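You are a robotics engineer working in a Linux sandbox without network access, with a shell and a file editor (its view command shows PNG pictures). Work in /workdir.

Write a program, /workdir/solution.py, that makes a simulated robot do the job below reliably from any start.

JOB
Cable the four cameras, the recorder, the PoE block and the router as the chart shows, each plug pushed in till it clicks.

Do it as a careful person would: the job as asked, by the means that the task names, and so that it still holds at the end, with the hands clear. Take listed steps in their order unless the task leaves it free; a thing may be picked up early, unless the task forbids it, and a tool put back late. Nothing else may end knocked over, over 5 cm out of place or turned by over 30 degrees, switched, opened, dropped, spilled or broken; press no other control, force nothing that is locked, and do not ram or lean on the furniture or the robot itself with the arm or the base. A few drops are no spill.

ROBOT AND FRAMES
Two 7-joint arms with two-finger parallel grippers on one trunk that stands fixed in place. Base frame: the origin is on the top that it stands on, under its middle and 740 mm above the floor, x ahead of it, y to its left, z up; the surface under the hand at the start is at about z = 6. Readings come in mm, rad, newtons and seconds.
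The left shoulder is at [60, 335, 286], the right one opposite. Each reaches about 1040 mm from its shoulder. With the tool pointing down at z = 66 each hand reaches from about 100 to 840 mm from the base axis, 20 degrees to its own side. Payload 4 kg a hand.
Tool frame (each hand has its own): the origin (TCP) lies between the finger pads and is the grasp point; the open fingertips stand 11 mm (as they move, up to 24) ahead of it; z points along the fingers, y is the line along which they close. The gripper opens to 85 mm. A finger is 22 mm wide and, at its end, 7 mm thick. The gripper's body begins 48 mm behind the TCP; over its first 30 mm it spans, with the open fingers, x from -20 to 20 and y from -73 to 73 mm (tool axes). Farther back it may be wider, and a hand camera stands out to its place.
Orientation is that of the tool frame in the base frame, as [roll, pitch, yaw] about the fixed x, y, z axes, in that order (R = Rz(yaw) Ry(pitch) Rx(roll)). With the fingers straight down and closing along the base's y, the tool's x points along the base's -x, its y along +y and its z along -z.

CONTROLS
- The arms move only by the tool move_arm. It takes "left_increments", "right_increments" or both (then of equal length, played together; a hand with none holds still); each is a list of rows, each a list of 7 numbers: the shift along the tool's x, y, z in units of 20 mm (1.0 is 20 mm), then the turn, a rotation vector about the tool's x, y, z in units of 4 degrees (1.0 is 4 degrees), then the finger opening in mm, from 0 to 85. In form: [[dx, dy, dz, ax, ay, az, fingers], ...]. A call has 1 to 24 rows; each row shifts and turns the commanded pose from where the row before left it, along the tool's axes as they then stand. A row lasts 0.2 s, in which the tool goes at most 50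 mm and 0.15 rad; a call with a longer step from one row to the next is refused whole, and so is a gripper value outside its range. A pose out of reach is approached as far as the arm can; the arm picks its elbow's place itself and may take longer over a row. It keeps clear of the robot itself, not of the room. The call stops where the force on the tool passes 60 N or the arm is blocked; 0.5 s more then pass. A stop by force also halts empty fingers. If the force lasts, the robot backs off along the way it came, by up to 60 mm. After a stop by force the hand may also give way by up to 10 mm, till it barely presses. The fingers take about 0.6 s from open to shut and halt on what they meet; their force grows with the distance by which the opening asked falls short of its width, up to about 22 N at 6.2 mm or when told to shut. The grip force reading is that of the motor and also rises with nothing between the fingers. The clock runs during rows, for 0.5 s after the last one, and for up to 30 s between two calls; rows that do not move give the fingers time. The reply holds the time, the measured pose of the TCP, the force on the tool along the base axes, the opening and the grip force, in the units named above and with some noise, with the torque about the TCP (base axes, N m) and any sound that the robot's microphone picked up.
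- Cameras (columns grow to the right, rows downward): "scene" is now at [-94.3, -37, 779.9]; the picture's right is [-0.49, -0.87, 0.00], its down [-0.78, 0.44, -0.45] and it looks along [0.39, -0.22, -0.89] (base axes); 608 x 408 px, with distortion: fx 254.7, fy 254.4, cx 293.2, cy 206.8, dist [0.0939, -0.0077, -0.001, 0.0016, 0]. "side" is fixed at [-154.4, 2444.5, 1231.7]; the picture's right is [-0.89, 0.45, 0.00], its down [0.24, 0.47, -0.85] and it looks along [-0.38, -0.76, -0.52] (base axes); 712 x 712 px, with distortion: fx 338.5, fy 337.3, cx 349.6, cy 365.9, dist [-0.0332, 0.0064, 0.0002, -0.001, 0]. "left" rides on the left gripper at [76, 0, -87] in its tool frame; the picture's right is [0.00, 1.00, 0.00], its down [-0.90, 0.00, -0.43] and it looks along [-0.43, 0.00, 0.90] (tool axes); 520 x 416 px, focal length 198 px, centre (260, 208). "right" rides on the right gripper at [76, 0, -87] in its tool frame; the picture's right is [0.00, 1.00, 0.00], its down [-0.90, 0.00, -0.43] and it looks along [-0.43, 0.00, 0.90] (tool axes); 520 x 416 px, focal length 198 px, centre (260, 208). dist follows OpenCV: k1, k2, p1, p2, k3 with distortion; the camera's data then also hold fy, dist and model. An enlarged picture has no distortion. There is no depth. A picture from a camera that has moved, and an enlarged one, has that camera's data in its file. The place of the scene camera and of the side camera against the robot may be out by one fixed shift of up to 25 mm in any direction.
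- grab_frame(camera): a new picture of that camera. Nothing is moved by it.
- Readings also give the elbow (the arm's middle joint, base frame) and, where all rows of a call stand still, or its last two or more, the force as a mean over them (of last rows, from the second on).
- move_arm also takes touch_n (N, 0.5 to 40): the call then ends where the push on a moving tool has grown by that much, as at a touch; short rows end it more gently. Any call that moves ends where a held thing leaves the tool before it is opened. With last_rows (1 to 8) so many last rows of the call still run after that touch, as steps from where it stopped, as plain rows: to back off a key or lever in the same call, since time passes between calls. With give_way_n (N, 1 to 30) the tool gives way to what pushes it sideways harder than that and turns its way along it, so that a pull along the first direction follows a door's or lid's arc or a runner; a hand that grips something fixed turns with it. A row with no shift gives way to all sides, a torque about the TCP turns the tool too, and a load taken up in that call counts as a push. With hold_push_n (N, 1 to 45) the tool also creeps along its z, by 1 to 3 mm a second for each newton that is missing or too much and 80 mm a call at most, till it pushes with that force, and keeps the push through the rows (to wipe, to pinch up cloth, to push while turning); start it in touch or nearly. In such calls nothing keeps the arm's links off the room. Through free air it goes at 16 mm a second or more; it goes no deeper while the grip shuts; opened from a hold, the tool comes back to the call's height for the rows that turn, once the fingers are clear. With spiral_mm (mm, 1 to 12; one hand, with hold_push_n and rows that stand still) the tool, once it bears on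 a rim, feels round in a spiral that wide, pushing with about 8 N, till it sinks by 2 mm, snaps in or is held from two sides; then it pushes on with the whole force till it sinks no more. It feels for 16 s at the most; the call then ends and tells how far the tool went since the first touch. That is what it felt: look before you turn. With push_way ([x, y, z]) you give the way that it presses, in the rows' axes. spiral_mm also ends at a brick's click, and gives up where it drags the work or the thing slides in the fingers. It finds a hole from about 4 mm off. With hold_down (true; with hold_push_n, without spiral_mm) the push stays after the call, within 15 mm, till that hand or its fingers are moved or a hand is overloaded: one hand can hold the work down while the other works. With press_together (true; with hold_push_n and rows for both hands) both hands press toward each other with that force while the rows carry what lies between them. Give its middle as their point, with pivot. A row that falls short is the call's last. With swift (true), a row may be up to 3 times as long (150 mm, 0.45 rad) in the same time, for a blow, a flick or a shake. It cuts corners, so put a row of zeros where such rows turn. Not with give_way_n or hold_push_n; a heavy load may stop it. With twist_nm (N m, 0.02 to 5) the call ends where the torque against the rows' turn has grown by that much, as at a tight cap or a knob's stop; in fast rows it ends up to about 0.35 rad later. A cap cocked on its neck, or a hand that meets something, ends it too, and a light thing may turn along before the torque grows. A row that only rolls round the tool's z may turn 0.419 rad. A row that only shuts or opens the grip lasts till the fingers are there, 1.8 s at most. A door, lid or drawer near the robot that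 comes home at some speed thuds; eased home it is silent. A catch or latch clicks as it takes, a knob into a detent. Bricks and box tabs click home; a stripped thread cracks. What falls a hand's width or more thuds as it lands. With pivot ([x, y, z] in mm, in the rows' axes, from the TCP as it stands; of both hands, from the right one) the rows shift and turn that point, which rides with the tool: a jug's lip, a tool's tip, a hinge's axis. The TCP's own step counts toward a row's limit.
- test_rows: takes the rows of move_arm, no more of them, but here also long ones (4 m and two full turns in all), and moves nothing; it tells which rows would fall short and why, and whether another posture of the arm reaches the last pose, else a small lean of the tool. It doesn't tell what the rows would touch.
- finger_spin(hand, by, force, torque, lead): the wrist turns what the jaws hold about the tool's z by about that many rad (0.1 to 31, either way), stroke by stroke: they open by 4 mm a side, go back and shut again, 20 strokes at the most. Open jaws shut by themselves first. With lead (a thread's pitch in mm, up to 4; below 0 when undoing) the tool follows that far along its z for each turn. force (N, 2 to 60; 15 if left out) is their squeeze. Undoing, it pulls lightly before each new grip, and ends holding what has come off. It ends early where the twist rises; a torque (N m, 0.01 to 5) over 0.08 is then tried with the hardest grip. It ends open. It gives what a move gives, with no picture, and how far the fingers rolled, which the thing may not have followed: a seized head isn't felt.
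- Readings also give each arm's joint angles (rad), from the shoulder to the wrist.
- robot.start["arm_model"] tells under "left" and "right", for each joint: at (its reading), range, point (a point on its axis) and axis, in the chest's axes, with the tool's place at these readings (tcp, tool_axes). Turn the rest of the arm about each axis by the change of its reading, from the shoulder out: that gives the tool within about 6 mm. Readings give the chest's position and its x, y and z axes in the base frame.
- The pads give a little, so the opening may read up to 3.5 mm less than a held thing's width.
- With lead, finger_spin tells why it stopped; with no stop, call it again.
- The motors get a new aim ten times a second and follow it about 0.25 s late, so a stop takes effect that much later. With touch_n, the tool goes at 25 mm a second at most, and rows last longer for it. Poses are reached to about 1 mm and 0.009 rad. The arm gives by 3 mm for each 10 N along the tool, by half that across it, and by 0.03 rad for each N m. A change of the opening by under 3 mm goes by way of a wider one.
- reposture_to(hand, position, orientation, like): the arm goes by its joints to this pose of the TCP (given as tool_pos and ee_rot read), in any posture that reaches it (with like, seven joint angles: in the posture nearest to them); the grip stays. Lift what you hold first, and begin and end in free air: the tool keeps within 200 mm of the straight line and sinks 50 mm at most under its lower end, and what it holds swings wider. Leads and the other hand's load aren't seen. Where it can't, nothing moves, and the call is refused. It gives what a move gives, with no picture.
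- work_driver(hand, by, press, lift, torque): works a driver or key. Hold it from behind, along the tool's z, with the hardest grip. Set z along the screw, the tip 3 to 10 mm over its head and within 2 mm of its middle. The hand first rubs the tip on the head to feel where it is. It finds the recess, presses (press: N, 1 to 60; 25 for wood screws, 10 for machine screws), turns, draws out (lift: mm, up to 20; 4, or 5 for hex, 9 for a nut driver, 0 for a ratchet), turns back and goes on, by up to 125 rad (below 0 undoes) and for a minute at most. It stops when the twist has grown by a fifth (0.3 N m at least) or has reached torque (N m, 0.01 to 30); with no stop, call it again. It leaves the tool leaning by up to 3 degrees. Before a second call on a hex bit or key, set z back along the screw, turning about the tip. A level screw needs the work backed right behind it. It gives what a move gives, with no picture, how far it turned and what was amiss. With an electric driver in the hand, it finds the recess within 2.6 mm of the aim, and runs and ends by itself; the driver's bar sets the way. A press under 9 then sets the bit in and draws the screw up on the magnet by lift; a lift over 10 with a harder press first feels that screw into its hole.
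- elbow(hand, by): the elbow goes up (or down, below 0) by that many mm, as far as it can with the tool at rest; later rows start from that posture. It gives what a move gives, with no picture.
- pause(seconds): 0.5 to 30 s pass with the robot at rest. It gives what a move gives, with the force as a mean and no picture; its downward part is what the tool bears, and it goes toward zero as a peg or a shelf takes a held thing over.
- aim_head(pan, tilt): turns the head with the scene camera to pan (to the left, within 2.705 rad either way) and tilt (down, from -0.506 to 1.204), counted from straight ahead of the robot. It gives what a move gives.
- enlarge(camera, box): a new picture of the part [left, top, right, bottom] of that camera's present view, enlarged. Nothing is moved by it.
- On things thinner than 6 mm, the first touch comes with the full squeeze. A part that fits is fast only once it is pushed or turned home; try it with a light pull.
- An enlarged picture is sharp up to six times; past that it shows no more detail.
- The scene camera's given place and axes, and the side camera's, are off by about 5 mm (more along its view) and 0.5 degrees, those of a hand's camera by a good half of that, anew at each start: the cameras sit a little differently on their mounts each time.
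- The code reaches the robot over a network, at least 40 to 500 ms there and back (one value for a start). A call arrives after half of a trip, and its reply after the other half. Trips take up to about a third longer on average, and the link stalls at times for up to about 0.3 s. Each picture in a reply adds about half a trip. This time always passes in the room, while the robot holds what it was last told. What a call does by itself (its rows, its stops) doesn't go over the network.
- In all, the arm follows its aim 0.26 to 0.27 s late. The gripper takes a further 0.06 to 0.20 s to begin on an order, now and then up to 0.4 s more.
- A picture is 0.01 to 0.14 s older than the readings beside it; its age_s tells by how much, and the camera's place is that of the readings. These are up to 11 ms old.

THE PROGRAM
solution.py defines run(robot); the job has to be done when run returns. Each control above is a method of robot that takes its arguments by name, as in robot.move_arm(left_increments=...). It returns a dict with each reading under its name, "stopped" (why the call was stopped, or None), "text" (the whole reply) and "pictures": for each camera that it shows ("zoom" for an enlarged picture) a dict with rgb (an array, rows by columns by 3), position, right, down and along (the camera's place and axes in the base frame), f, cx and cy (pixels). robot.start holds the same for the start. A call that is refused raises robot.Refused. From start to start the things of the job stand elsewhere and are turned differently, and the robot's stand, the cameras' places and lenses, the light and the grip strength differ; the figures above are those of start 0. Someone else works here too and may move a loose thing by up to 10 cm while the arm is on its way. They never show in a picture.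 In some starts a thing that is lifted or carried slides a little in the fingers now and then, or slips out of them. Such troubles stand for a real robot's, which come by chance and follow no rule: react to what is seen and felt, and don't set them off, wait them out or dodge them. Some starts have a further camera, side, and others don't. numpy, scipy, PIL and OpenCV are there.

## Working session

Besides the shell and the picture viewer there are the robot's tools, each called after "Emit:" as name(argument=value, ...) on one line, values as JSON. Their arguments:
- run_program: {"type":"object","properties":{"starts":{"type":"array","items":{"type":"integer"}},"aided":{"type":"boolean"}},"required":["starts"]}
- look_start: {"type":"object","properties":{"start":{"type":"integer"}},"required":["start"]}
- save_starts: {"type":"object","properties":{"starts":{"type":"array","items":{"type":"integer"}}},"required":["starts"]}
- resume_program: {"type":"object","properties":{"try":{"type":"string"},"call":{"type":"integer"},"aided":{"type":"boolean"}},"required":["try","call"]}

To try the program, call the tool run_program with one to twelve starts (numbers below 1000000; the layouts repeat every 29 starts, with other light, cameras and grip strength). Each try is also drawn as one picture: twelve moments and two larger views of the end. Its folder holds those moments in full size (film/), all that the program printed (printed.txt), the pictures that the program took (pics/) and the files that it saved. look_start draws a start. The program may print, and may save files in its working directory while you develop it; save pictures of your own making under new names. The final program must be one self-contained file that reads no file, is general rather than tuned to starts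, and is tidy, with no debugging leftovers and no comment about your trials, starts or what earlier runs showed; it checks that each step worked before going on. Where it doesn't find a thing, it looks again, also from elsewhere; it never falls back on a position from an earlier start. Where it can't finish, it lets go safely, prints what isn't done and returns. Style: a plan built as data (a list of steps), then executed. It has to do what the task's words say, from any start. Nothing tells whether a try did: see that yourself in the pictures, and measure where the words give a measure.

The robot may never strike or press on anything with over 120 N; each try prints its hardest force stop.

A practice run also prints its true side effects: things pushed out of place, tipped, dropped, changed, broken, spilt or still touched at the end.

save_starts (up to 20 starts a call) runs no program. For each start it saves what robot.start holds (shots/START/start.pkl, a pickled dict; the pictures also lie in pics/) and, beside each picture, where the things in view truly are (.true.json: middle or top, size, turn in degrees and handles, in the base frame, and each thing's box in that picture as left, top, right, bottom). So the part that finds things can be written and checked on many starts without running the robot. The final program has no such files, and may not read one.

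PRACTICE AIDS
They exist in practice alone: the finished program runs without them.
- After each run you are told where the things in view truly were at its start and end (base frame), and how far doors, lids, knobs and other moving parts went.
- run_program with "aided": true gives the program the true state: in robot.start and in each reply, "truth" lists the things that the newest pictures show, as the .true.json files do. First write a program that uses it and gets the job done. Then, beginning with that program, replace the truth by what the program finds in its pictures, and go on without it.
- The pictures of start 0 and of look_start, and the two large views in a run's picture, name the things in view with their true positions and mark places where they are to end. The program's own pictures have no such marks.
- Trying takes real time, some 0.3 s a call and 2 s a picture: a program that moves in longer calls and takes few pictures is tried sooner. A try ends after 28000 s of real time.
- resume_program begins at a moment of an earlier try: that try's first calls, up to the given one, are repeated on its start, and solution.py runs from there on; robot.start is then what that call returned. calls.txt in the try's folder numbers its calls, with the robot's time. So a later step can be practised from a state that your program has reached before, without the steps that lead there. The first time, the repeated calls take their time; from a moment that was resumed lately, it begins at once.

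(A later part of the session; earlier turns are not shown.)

Emit:
run_program(starts=[4,23,17,14,0,1,3,5,6,9,10,11], aided=true)

```text
start 4: the program ran to its end; ended at 1902 s after 923 calls; force stops 0; side effects: none; picture: runs/026_start4/film.png
truly, at the start (base frame, mm): white patch lead middle [198.0, -84.0, 5.0]; first white patch plug middle [265.0, -7.0, 5.0], turned -67.0 degrees; second white patch plug middle [301.0, -70.0, 5.0], turned -58.0 degrees; red patch lead middle [267.0, -213.0, 3.0]; first red patch plug middle [372.0, -193.0, 5.0], turned -105.0 degrees; second red patch plug middle [349.0, -282.0, 5.0], turned -105.0 degrees; orange patch lead middle [149.0, 90.0, 3.0]; first orange patch plug middle [249.0, 125.0, 5.0], turned -97.0 degrees; second orange patch plug middle [239.0, 34.0, 5.0], turned -96.0 degrees; black patch lead middle [202.0, -536.0, 3.0]; first black patch plug middle [278.0, -461.0, 5.0], turned -71.0 degrees; second black patch plug middle [308.0, -548.0, 5.0], turned -71.0 degrees; purple patch lead middle [267.0, -84.0, 3.0]; first purple patch plug middle [352.0, -18.0, 5.0], turned -78.0 degrees; second purple patch plug middle [369.0, -110.0, 5.0], turned -77.0 degrees; pink patch lead middle [223.0, -410.0, 3.0]
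truly, at the end (base frame, mm): white patch lead middle [321.0, 105.0, 10.0]; first white patch plug middle [405.0, 207.0, 14.0], turned -90.0 degrees; second white patch plug middle [405.0, 3.0, 16.0], turned -90.0 degrees; red patch lead middle [291.0, 13.0, 14.0]; first red patch plug middle [360.0, 100.0, 6.0], turned -67.0 degrees; second red patch plug middle [405.0, -29.0, 16.0], turned -90.0 degrees; orange patch lead middle [268.0, -55.0, 10.0]; first orange patch plug middle [289.0, 33.0, 6.0], turned -63.0 degrees; second orange patch plug middle [405.0, -61.0, 16.0], turned -90.0 degrees; black patch lead middle [298.0, -189.0, 7.0]; first black patch plug middle [380.0, -121.0, 5.0], turned -78.0 degrees; second black patch plug middle [405.0, -229.0, 16.0], turned -90.0 degrees; purple patch lead middle [267.0, -83.0, 3.0]; first purple patch plug middle [352.0, -18.0, 5.0], turned -78.0 degrees; second purple patch plug middle [369.0, -105.0, 5.0], turned -75.0 degrees; pink patch lead middle [223.0, -410.0, 3.0]

start 23: the program ran to its end; ended at 1204 s after 465 calls; force stops 0; side effects: none; picture: runs/026_start23/film.png
truly, at the start (base frame, mm): white patch lead middle [203.0, 107.0, 3.0]; first white patch plug middle [299.0, 155.0, 5.0], turned -89.0 degrees; second white patch plug middle [300.0, 63.0, 5.0], turned -89.0 degrees; red patch lead middle [189.0, -78.0, 3.0]; first red patch plug middle [286.0, -34.0, 5.0], turned -91.0 degrees; second red patch plug middle [284.0, -126.0, 5.0], turned -91.0 degrees; orange patch lead middle [219.0, 356.0, 3.0]; first orange patch plug middle [316.0, 400.0, 5.0], turned -91.0 degrees; second orange patch plug middle [314.0, 308.0, 5.0], turned -91.0 degrees;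 black patch lead middle [209.0, -391.0, 3.0]; first black patch plug middle [291.0, -324.0, 5.0], turned -77.0 degrees; second black patch plug middle [313.0, -413.0, 5.0], turned -77.0 degrees; purple patch lead middle [220.0, 49.0, 5.0]; first purple patch plug middle [312.0, 104.0, 5.0], turned -85.0 degrees; second purple patch plug middle [318.0, 12.0, 5.0], turned -84.0 degrees; pink patch lead middle [172.0, -184.0, 3.0]
truly, at the end (base frame, mm): white patch lead middle [321.0, 255.0, 10.0]; first white patch plug middle [405.0, 357.0, 14.0], turned -90.0 degrees; second white patch plug middle [405.0, 153.0, 16.0], turned -90.0 degrees; red patch lead middle [322.0, 187.0, 9.0]; first red patch plug middle [427.0, 247.0, 9.0], turned -90.0 degrees; second red patch plug middle [405.0, 121.0, 16.0], turned -90.0 degrees; orange patch lead middle [314.0, 146.0, 7.0]; first orange patch plug middle [413.0, 210.0, 10.0], turned -85.0 degrees; second orange patch plug middle [405.0, 89.0, 16.0], turned -90.0 degrees; black patch lead middle [309.0, -44.0, 9.0]; second black patch plug middle [405.0, -79.0, 16.0], turned -90.0 degrees; purple patch lead middle [310.0, -162.0, 9.0]; first purple patch plug middle [405.0, -111.0, 16.0], turned -90.0 degrees; second purple patch plug middle [405.0, -213.0, 16.0], turned -90.0 degrees; pink patch lead middle [311.0, -314.0, 9.0]; first pink patch plug middle [405.0, -251.0, 16.0], turned -90.0 degrees
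all plugs are in

start 17: the program ran to its end; ended at 1901 s after 762 calls; force stops 0; side effects: rig red plug a is still touched; picture: runs/026_start17/film.png
truly, at the start (base frame, mm): white patch lead middle [149.0, 10.0, 5.0]; first white patch plug middle [255.0, -3.0, 5.0], turned -123.0 degrees; red patch lead middle [198.0, -241.0, 3.0]; first red patch plug middle [293.0, -194.0, 5.0], turned -89.0 degrees; second red patch plug middle [295.0, -286.0, 5.0], turned -89.0 degrees; orange patch lead middle [160.0, 219.0, 3.0]; first orange patch plug middle [265.0, 231.0, 5.0], turned -109.0 degrees; second orange patch plug middle [235.0, 144.0, 5.0], turned -109.0 degrees; purple patch lead middle [186.0, -83.0, 3.0]; first purple patch plug middle [289.0, -54.0, 5.0], turned -100.0 degrees; second purple patch plug middle [273.0, -144.0, 5.0], turned -100.0 degrees; pink patch lead middle [166.0, -408.0, 5.0]; first bench bullet lead socket middle [486.0, 92.0, 10.0], turned -92.0 degrees; second bench bullet lead socket middle [533.0, 95.0, 10.0], turned -79.0 degrees; second bench bullet lead middle [552.0, 70.0, 12.0]; first bench bullet lead middle [540.0, 110.0, 4.0]
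truly, at the end (base frame, mm): white patch lead middle [271.0, 105.0, 9.0]; first white patch plug middle [355.0, 207.0, 14.0], turned -90.0 degrees; second white patch plug middle [355.0, 3.0, 16.0], turned -90.0 degrees; red patch lead middle [211.0, -54.0, 41.0]; first red patch plug middle [216.0, -27.0, 74.0], turned -89.0 degrees; second red patch plug middle [355.0, -29.0, 16.0], turned -90.0 degrees; orange patch lead middle [278.0, 15.0, 7.0]; first orange patch plug middle [383.0, 94.0, 11.0], turned -82.0 degrees; second orange patch plug middle [355.0, -61.0, 16.0], turned -90.0 degrees; black patch lead middle [259.0, -193.0, 10.0]; first black patch plug middle [355.0, -157.0, 16.0], turned -90.0 degrees; second black patch plug middle [355.0, -229.0, 16.0], turned -90.0 degrees; purple patch lead middle [260.0, -312.0, 10.0]; first purple patch plug middle [355.0, -261.0, 16.0], turned -90.0 degrees; second purple patch plug middle [355.0, -363.0, 16.0], turned -90.0 degrees; pink patch lead middle [261.0, -465.0, 8.0]
truly, parts that move: first purple patch plug latch turns from 0 (shut) to 8 (open) degrees: -0 at the start, -0 to -0 on the way, -0 at the end; first white patch plug latch turns from 0 (shut) to 8 (open) degrees: -0 at the start, -0 to -0 on the way, -0 at the end; second purple patch plug latch turns from 0 (shut) to 8 (open) degrees: -0 at the start, -0 to -0 on the way, -0 at the end; first red patch plug latch turns from 0 (shut) to 8 (open) degrees: -0 at the start, -0 to -0 on the way, -0 at the end; second red patch plug latch turns from 0 (shut) to 8 (open) degrees: -0 at the start, -0 to -0 on the way, -0 at the end; second orange patch plug latch turns from 0 (shut) to 8 (open) degrees: -0 at the start, -0 to -0 on the way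, -0 at the end; first orange patch plug latch turns from 0 (shut) to 8 (open) degrees: -0 at the start, -0 to -0 on the way, -0 at the end; second white patch plug latch turns from 0 (shut) to 8 (open) degrees: -0 at the start, -0 to -0 on the way, -0 at the end

start 14: the program ran to its end; ended at 1908 s after 582 calls; force stops 0; side effects: rig black lead is still touched; picture: runs/026_start14/film.png
truly, at the start (base frame, mm): white patch lead middle [201.0, 116.0, 3.0]; first white patch plug middle [307.0, 128.0, 5.0], turned -109.0 degrees; second white patch plug middle [277.0, 41.0, 5.0], turned -109.0 degrees; red patch lead middle [222.0, -237.0, 4.0]; first red patch plug middle [287.0, -150.0, 5.0], turned -61.0 degrees; second red patch plug middle [326.0, -231.0, 5.0], turned -61.0 degrees; orange patch lead middle [263.0, 286.0, 3.0]; first orange patch plug middle [358.0, 335.0, 5.0], turned -88.0 degrees; second orange patch plug middle [361.0, 243.0, 5.0], turned -88.0 degrees; black patch lead middle [180.0, -392.0, 3.0]; first black patch plug middle [285.0, -408.0, 5.0], turned -124.0 degrees; second black patch plug middle [234.0, -484.0, 5.0], turned -124.0 degrees; purple patch lead middle [245.0, -14.0, 3.0]; first purple patch plug middle [349.0, 24.0, 5.0], turned -99.0 degrees; second purple patch plug middle [334.0, -67.0, 5.0], turned -99.0 degrees; pink patch lead middle [244.0, -315.0, 6.0]
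truly, at the end (base frame, mm): white patch lead middle [321.0, 156.0, 8.0]; first white patch plug middle [405.0, 257.0, 14.0], turned -90.0 degrees; second white patch plug middle [405.0, 53.0, 16.0], turned -90.0 degrees; red patch lead middle [292.0, 50.0, 10.0]; first red patch plug middle [367.0, 103.0, 7.0], turned -92.0 degrees; second red patch plug middle [405.0, 21.0, 16.0], turned -90.0 degrees; orange patch lead middle [322.0, 56.0, 9.0]; first orange patch plug middle [426.0, 124.0, 11.0], turned -82.0 degrees; second orange patch plug middle [405.0, -11.0, 16.0], turned -90.0 degrees; black patch lead middle [230.0, -195.0, 252.0]; first black patch plug middle [342.0, -188.0, 320.0], turned 111.0 degrees; second black patch plug middle [261.0, -191.0, 107.0], turned -176.0 degrees; purple patch lead middle [310.0, -269.0, 9.0]; first purple patch plug middle [405.0, -211.0, 16.0], turned -90.0 degrees; second purple patch plug middle [405.0, -313.0, 16.0], turned -90.0 degrees; pink patch lead middle [291.0, -449.0, 6.0]

start 0: the program ran to its end; ended at 1242 s after 435 calls; force stops 0; side effects: none; picture: runs/026_start0/film.png
truly, at the start (base frame, mm): white patch lead middle [246.0, 79.0, 3.0]; first white patch plug middle [341.0, 128.0, 5.0], turned -88.0 degrees; second white patch plug middle [344.0, 36.0, 5.0], turned -88.0 degrees; red patch lead middle [193.0, -157.0, 4.0]; first red patch plug middle [294.0, -128.0, 5.0], turned -100.0 degrees; second red patch plug middle [281.0, -215.0, 12.0], turned -98.0 degrees; orange patch lead middle [152.0, 144.0, 5.0]; first orange patch plug middle [245.0, 199.0, 5.0], turned -84.0 degrees; second orange patch plug middle [252.0, 105.0, 5.0], turned -85.0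 degrees; black patch lead middle [238.0, -410.0, 3.0]; first black patch plug middle [343.0, -423.0, 5.0], turned -123.0 degrees; second black patch plug middle [294.0, -501.0, 5.0], turned -123.0 degrees; purple patch lead middle [226.0, -43.0, 3.0]; first purple patch plug middle [327.0, -11.0, 5.0], turned -98.0 degrees; second purple patch plug middle [314.0, -102.0, 5.0], turned -98.0 degrees; pink patch lead middle [221.0, -271.0, 3.0]
truly, at the end (base frame, mm): white patch lead middle [320.0, 152.0, 13.0]; first white patch plug middle [405.0, 257.0, 14.0], turned -90.0 degrees; second white patch plug middle [405.0, 53.0, 16.0], turned -90.0 degrees; red patch lead middle [318.0, 87.0, 15.0]; first red patch plug middle [419.0, 153.0, 11.0], turned -86.0 degrees; second red patch plug middle [405.0, 21.0, 16.0], turned -90.0 degrees; orange patch lead middle [321.0, 44.0, 10.0]; first orange patch plug middle [422.0, 109.0, 9.0], turned -84.0 degrees; second orange patch plug middle [405.0, -11.0, 16.0], turned -90.0 degrees; black patch lead middle [309.0, -143.0, 9.0]; first black patch plug middle [405.0, -107.0, 16.0], turned -90.0 degrees; second black patch plug middle [405.0, -179.0, 16.0], turned -90.0 degrees; purple patch lead middle [310.0, -262.0, 9.0]; first purple patch plug middle [405.0, -211.0, 16.0], turned -90.0 degrees; second purple patch plug middle [405.0, -313.0, 16.0], turned -90.0 degrees; pink patch lead middle [311.0, -414.0, 9.0]
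all plugs are in

start 1: the program ran to its end; ended at 1825 s after 655 calls; force stops 0; side effects: none; picture: runs/026_start1/film.png
truly, at the start (base frame, mm): white patch lead middle [265.0, -1.0, 6.0]; first white patch plug middle [370.0, -8.0, 5.0], turned -120.0 degrees; second white patch plug middle [325.0, -88.0, 5.0], turned -119.0 degrees; red patch lead middle [271.0, -231.0, 3.0]; first red patch plug middle [369.0, -188.0, 5.0], turned -93.0 degrees; second red patch plug middle [365.0, -280.0, 5.0], turned -92.0 degrees; orange patch lead middle [175.0, 131.0, 3.0]; first orange patch plug middle [280.0, 145.0, 5.0], turned -109.0 degrees; second orange patch plug middle [251.0, 57.0, 5.0], turned -108.0 degrees; black patch lead middle [286.0, -511.0, 3.0]; first black patch plug middle [387.0, -480.0, 5.0], turned -98.0 degrees; second black patch plug middle [374.0, -571.0, 5.0], turned -98.0 degrees; purple patch lead middle [262.0, -152.0, 5.0]; first purple patch plug middle [369.0, -147.0, 5.0], turned -113.0 degrees; second purple patch plug middle [331.0, -233.0, 5.0], turned -114.0 degrees; pink patch lead middle [206.0, -372.0, 3.0]
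truly, at the end (base frame, mm): white patch lead middle [321.0, 99.0, 19.0]; first white patch plug middle [405.0, 207.0, 14.0], turned -90.0 degrees; second white patch plug middle [405.0, 3.0, 16.0], turned -90.0 degrees; red patch lead middle [333.0, 40.0, 11.0]; first red patch plug middle [431.0, 63.0, 13.0], turned -79.0 degrees; second red patch plug middle [405.0, -29.0, 16.0], turned -90.0 degrees; orange patch lead middle [334.0, 2.0, 16.0]; first orange patch plug middle [416.0, 40.0, 23.0], turned -96.0 degrees; second orange patch plug middle [405.0, -61.0, 16.0], turned -90.0 degrees; black patch lead middle [309.0, -193.0, 10.0]; first black patch plug middle [405.0, -157.0, 16.0], turned -90.0 degrees; second black patch plug middle [405.0, -229.0, 16.0], turned -90.0 degrees; purple patch lead middle [310.0, -312.0, 9.0]; first purple patch plug middle [405.0, -261.0, 16.0], turned -90.0 degrees; second purple patch plug middle [405.0, -363.0, 16.0], turned -90.0 degrees; pink patch lead middle [311.0, -464.0, 8.0]
all plugs are in

start 3: the program ran to its end; ended at 1138 s after 411 calls; force stops 0; side effects: none; picture: runs/026_start3/film.png
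truly, at the start (base frame, mm): white patch lead middle [233.0, -32.0, 3.0]; first white patch plug middle [315.0, 36.0, 5.0], turned -76.0 degrees; second white patch plug middle [337.0, -53.0, 5.0], turned -76.0 degrees; red patch lead middle [154.0, -125.0, 7.0]; first red patch plug middle [227.0, -50.0, 7.0], turned -71.0 degrees; second red patch plug middle [261.0, -133.0, 5.0], turned -70.0 degrees; orange patch lead middle [228.0, 108.0, 3.0]; first orange patch plug middle [311.0, 174.0, 5.0], turned -77.0 degrees; second orange patch plug middle [331.0, 84.0, 5.0], turned -77.0 degrees; black patch lead middle [245.0, -395.0, 3.0]; first black patch plug middle [351.0, -407.0, 5.0], turned -122.0 degrees; second black patch plug middle [302.0, -485.0, 5.0], turned -122.0 degrees; purple patch lead middle [237.0, -57.0, 5.0]; first purple patch plug middle [341.0, -16.0, 5.0], turned -94.0 degrees; second purple patch plug middle [322.0, -128.0, 5.0], turned -104.0 degrees; pink patch lead middle [269.0, -260.0, 3.0]
truly, at the end (base frame, mm): white patch lead middle [321.0, 155.0, 10.0]; first white patch plug middle [405.0, 257.0, 14.0], turned -90.0 degrees; second white patch plug middle [405.0, 53.0, 16.0], turned -90.0 degrees; red patch lead middle [322.0, 87.0, 9.0]; first red patch plug middle [428.0, 144.0, 9.0], turned -91.0 degrees; second red patch plug middle [405.0, 21.0, 16.0], turned -90.0 degrees; orange patch lead middle [313.0, 42.0, 8.0]; first orange patch plug middle [411.0, 105.0, 9.0], turned -84.0 degrees; second orange patch plug middle [405.0, -11.0, 16.0], turned -90.0 degrees; black patch lead middle [309.0, -142.0, 9.0]; first black patch plug middle [405.0, -107.0, 16.0], turned -90.0 degrees; second black patch plug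 middle [405.0, -179.0, 16.0], turned -90.0 degrees; purple patch lead middle [310.0, -262.0, 9.0]; first purple patch plug middle [405.0, -211.0, 16.0], turned -90.0 degrees; second purple patch plug middle [405.0, -313.0, 16.0], turned -90.0 degrees; pink patch lead middle [311.0, -414.0, 9.0]
all plugs are in

start 5: the program ran to its end; ended at 1903 s after 687 calls; force stops 1, the hardest at 60 N; side effects: none; picture: runs/026_start5/film.png
truly, at the start (base frame, mm): white patch lead middle [113.0, 5.0, 4.0]; first white patch plug middle [209.0, -68.0, 9.0], turned -151.0 degrees; second white patch plug middle [70.0, -102.0, 5.0], turned -175.0 degrees; red patch lead middle [119.0, -171.0, 3.0]; first red patch plug middle [212.0, -151.0, 5.0], turned -103.0 degrees; second red patch plug middle [215.0, -194.0, 5.0], turned -79.0 degrees; orange patch lead middle [264.0, 86.0, 3.0]; first orange patch plug middle [364.0, 124.0, 5.0], turned -95.0 degrees; second orange patch plug middle [357.0, 33.0, 5.0], turned -95.0 degrees; black patch lead middle [150.0, -450.0, 3.0]; first black patch plug middle [225.0, -375.0, 5.0], turned -71.0 degrees; second black patch plug middle [256.0, -462.0, 5.0], turned -71.0 degrees; purple patch lead middle [253.0, -51.0, 3.0]; first purple patch plug middle [360.0, -38.0, 5.0], turned -108.0 degrees; second purple patch plug middle [329.0, -125.0, 5.0], turned -108.0 degrees; pink patch lead middle [255.0, -263.0, 3.0]
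truly, at the end (base frame, mm): white patch lead middle [355.0, 104.0, 15.0]; first white patch plug middle [405.0, 3.0, 16.0], turned -90.0 degrees; second white patch plug middle [405.0, 207.0, 14.0], turned -90.0 degrees; red patch lead middle [299.0, 17.0, 11.0]; first red patch plug middle [382.0, 74.0, 9.0], turned -92.0 degrees; second red patch plug middle [405.0, -29.0, 16.0], turned -90.0 degrees; orange patch lead middle [290.0, -6.0, 5.0]; first orange patch plug middle [349.0, 96.0, 5.0], turned -59.0 degrees; second orange patch plug middle [405.0, -61.0, 16.0], turned -90.0 degrees; black patch lead middle [215.0, -98.0, 4.0]; first black patch plug middle [300.0, -164.0, 7.0], turned 77.0 degrees; second black patch plug middle [319.0, -64.0, 11.0], turned 85.0 degrees; purple patch lead middle [310.0, -312.0, 9.0]; first purple patch plug middle [405.0, -261.0, 16.0], turned -90.0 degrees; second purple patch plug middle [405.0, -363.0, 16.0], turned -90.0 degrees; pink patch lead middle [311.0, -464.0, 9.0]

start 6: the program ran to its end; ended at 1819 s after 746 calls; force stops 0; side effects: none; picture: runs/026_start6/film.png
truly, at the start (base frame, mm): white patch lead middle [226.0, -86.0, 3.0]; first white patch plug middle [324.0, -44.0, 5.0], turned -92.0 degrees; second white patch plug middle [321.0, -135.0, 5.0], turned -92.0 degrees; red patch lead middle [225.0, -362.0, 3.0]; first red patch plug middle [320.0, -313.0, 5.0], turned -89.0 degrees; second red patch plug middle [323.0, -405.0, 5.0], turned -88.0 degrees; orange patch lead middle [159.0, 145.0, 3.0]; first orange patch plug middle [259.0, 182.0, 5.0], turned -95.0 degrees; second orange patch plug middle [251.0, 90.0, 5.0], turned -95.0 degrees; black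 patch lead middle [243.0, -585.0, 3.0]; first black patch plug middle [330.0, -523.0, 5.0], turned -80.0 degrees; second black patch plug middle [346.0, -614.0, 5.0], turned -80.0 degrees; purple patch lead middle [183.0, -199.0, 3.0]; first purple patch plug middle [289.0, -188.0, 5.0], turned -110.0 degrees; second purple patch plug middle [258.0, -275.0, 5.0], turned -109.0 degrees; pink patch lead middle [175.0, -413.0, 5.0]
truly, at the end (base frame, mm): white patch lead middle [271.0, 55.0, 9.0]; first white patch plug middle [355.0, 157.0, 14.0], turned -90.0 degrees; second white patch plug middle [355.0, -47.0, 16.0], turned -90.0 degrees; red patch lead middle [264.0, -19.0, 11.0]; first red patch plug middle [362.0, 51.0, 11.0], turned -80.0 degrees; second red patch plug middle [355.0, -79.0, 16.0], turned -90.0 degrees; orange patch lead middle [272.0, -52.0, 7.0]; first orange patch plug middle [379.0, 10.0, 9.0], turned -81.0 degrees; second orange patch plug middle [355.0, -111.0, 16.0], turned -90.0 degrees; black patch lead middle [259.0, -243.0, 8.0]; first black patch plug middle [355.0, -207.0, 16.0], turned -90.0 degrees; second black patch plug middle [355.0, -279.0, 16.0], turned -90.0 degrees; purple patch lead middle [260.0, -362.0, 9.0]; first purple patch plug middle [355.0, -311.0, 16.0], turned -90.0 degrees; second purple patch plug middle [355.0, -413.0, 16.0], turned -90.0 degrees; pink patch lead middle [261.0, -515.0, 11.0]
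all plugs are in

start 9: the program ran to its end; ended at 1908 s after 658 calls; force stops 0; side effects: rig red plug a is still touched; picture: runs/026_start9/film.png
truly, at the start (base frame, mm): white patch lead middle [273.0, 188.0, 3.0]; first white patch plug middle [365.0, 242.0, 5.0], turned -85.0 degrees; second white patch plug middle [373.0, 150.0, 5.0], turned -85.0 degrees; red patch lead middle [202.0, -42.0, 3.0]; first red patch plug middle [308.0, -32.0, 5.0], turned -110.0 degrees; second red patch plug middle [276.0, -118.0, 5.0], turned -110.0 degrees; orange patch lead middle [142.0, 206.0, 4.0]; first orange patch plug middle [204.0, 294.0, 5.0], turned -61.0 degrees; second orange patch plug middle [248.0, 212.0, 5.0], turned -61.0 degrees; black patch lead middle [186.0, -328.0, 3.0]; first black patch plug middle [291.0, -306.0, 5.0], turned -104.0 degrees; second black patch plug middle [269.0, -395.0, 5.0], turned -104.0 degrees; purple patch lead middle [238.0, 89.0, 3.0]; first purple patch plug middle [343.0, 105.0, 5.0], turned -107.0 degrees; second purple patch plug middle [316.0, 17.0, 5.0], turned -107.0 degrees; pink patch lead middle [277.0, -214.0, 3.0]
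truly, at the end (base frame, mm): white patch lead middle [322.0, 255.0, 23.0]; first white patch plug middle [405.0, 357.0, 14.0], turned -90.0 degrees; second white patch plug middle [405.0, 153.0, 16.0], turned -90.0 degrees; red patch lead middle [261.0, 94.0, 42.0]; first red patch plug middle [266.0, 125.0, 74.0], turned -91.0 degrees; second red patch plug middle [405.0, 121.0, 16.0], turned -90.0 degrees; orange patch lead middle [309.0, 139.0, 14.0]; first orange patch plug middle [337.0, 158.0, 28.0], turned -101.0 degrees; second orange patch plug middle [405.0, 89.0, 16.0], turned -90.0 degrees; black patch lead middle [302.0, -34.0, 7.0]; first black patch plug middle [391.0, 25.0, 5.0], turned -84.0 degrees; second black patch plug middle [405.0, -79.0, 16.0], turned -90.0 degrees; purple patch lead middle [287.0, -177.0, 6.0]; first purple patch plug middle [346.0, -84.0, 5.0], turned -62.0 degrees; second purple patch plug middle [405.0, -213.0, 16.0], turned -90.0 degrees; first pink patch plug middle [405.0, -251.0, 16.0], turned -90.0 degrees

start 10: the program ran to its end; ended at 1900 s after 732 calls; force stops 0; side effects: none; picture: runs/026_start10/film.png
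truly, at the start (base frame, mm): white patch lead middle [188.0, 105.0, 3.0]; first white patch plug middle [290.0, 136.0, 5.0], turned -99.0 degrees; second white patch plug middle [276.0, 45.0, 5.0], turned -99.0 degrees; second red patch plug middle [208.0, -153.0, 5.0], turned -88.0 degrees; orange patch lead middle [161.0, 206.0, 3.0]; first orange patch plug middle [226.0, 290.0, 5.0], turned -64.0 degrees; second orange patch plug middle [267.0, 208.0, 5.0], turned -64.0 degrees; black patch lead middle [170.0, -457.0, 3.0]; first black patch plug middle [276.0, -443.0, 5.0], turned -108.0 degrees; second black patch plug middle [247.0, -531.0, 5.0], turned -108.0 degrees; purple patch lead middle [156.0, -39.0, 3.0]; first purple patch plug middle [258.0, -6.0, 5.0], turned -97.0 degrees; second purple patch plug middle [245.0, -97.0, 5.0], turned -97.0 degrees; pink patch lead middle [200.0, -237.0, 3.0]; first pink patch plug middle [306.0, -234.0, 5.0], turned -114.0 degrees; second pink patch plug middle [269.0, -318.0, 5.0], turned -114.0 degrees
truly, at the end (base frame, mm): white patch lead middle [271.0, 155.0, 8.0]; first white patch plug middle [355.0, 257.0, 14.0], turned -90.0 degrees; second white patch plug middle [355.0, 53.0, 16.0], turned -90.0 degrees; red patch lead middle [265.0, 85.0, 11.0]; first red patch plug middle [363.0, 154.0, 11.0], turned -84.0 degrees; second red patch plug middle [355.0, 21.0, 16.0], turned -90.0 degrees; orange patch lead middle [271.0, 53.0, 10.0]; first orange patch plug middle [375.0, 116.0, 14.0], turned -82.0 degrees; second orange patch plug middle [355.0, -11.0, 16.0], turned -90.0 degrees; black patch lead middle [170.0, -457.0, 3.0]; first black patch plug middle [276.0, -443.0, 5.0], turned -108.0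 degrees; second black patch plug middle [247.0, -531.0, 5.0], turned -108.0 degrees; purple patch lead middle [241.0, -250.0, 8.0]; first purple patch plug middle [355.0, -211.0, 16.0], turned -90.0 degrees; second purple patch plug middle [310.0, -337.0, 5.0], turned -114.0 degrees; pink patch lead middle [261.0, -415.0, 11.0]

start 11: the program ran to its end; ended at 1062 s after 406 calls; force stops 0; side effects: none; picture: runs/026_start11/film.png
truly, at the start (base frame, mm): white patch lead middle [175.0, 37.0, 5.0]; first white patch plug middle [269.0, 85.0, 5.0], turned -89.0 degrees; second white patch plug middle [272.0, -6.0, 5.0], turned -88.0 degrees; red patch lead middle [276.0, -183.0, 5.0]; first red patch plug middle [347.0, -100.0, 5.0], turned -66.0 degrees; second red patch plug middle [381.0, -191.0, 5.0], turned -68.0 degrees; orange patch lead middle [165.0, 206.0, 3.0]; first orange patch plug middle [270.0, 224.0, 5.0], turned -106.0 degrees; second orange patch plug middle [245.0, 135.0, 5.0], turned -106.0 degrees; black patch lead middle [236.0, -433.0, 3.0]; first black patch plug middle [325.0, -373.0, 5.0], turned -82.0 degrees; second black patch plug middle [338.0, -464.0, 5.0], turned -82.0 degrees; purple patch lead middle [218.0, -3.0, 3.0]; first purple patch plug middle [315.0, 41.0, 5.0], turned -91.0 degrees; second purple patch plug middle [314.0, -51.0, 5.0], turned -91.0 degrees; pink patch lead middle [268.0, -266.0, 5.0]
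truly, at the end (base frame, mm): white patch lead middle [321.0, 205.0, 8.0]; first white patch plug middle [405.0, 307.0, 14.0], turned -90.0 degrees; second white patch plug middle [405.0, 103.0, 16.0], turned -90.0 degrees; red patch lead middle [317.0, 137.0, 11.0]; first red patch plug middle [417.0, 207.0, 11.0], turned -84.0 degrees; second red patch plug middle [405.0, 71.0, 16.0], turned -90.0 degrees; orange patch lead middle [321.0, 98.0, 9.0]; first orange patch plug middle [426.0, 161.0, 10.0], turned -80.0 degrees; second orange patch plug middle [405.0, 39.0, 16.0], turned -90.0 degrees; black patch lead middle [309.0, -93.0, 10.0]; first black patch plug middle [405.0, -57.0, 16.0], turned -90.0 degrees; second black patch plug middle [405.0, -129.0, 16.0], turned -90.0 degrees; purple patch lead middle [310.0, -212.0, 9.0]; first purple patch plug middle [405.0, -161.0, 16.0], turned -90.0 degrees; second purple patch plug middle [405.0, -263.0, 16.0], turned -90.0 degrees; pink patch lead middle [311.0, -364.0, 9.0]
all plugs are in
```

```bash
cd /workdir && wc -l src/*.py && cat dev/sm.sh dev/lg.sh dev/b.sh
```

```text
  254 src/a_base.py
  124 src/b_pattern.py
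   97 src/c_plugs.py
   50 src/c_sockets.py
  102 src/c_things.py
  234 src/d_arm.py
   94 src/e_scene.py
  196 src/f_holds.py
  723 src/g_job.py
   11 src/y_dev.py
   60 src/z_exp.py
   23 src/z_survey.py
 1968 total
#!/bin/bash
# summary of a run: sm.sh 024 [starts]
r=$1; shift; ss="$@"; [ -z "$ss" ] && ss=$(ls -d runs/${r}_start* | sed 's/.*start//' | sort -n)
for s in $ss; do echo "== $s"; grep -E 'PLAN|SEATED|TROUBLE|RELAY|UNTANGLE|HEARD|EMPTY|END|refused|its limit|holds|CAP' runs/${r}_start$s/log.txt | sed -E "s/^ *([0-9]+)\.[0-9] +/\1 /; s/SEATED ([a-z]+) .*/+\1/; s/TROUBLE/!/; s/the //g; s/[\(\)',]//g" | cut -c1-110 | tr '\n' ';'; echo; done
#!/bin/bash
# usage: lg.sh run from to [extra exclude]
awk -v a=$2 -v b=$3 '$1>=a && $1<=b' runs/$1/log.txt | grep -v "travel\|marks\|calibration\|stopped\|letter\|costs\|PLAN\|harder\|opening${4:+\\|$4}" | sed 's/np.float64//g; s/ -0.0 0.0>/>/g; s/ 5.1 |/ |/g' | cut -c1-140
#!/bin/bash
cd /workdir; dev/build.sh src/e_scene.py src/f_holds.py src/g_job.py "$@" && python3 dev/lint.py
```

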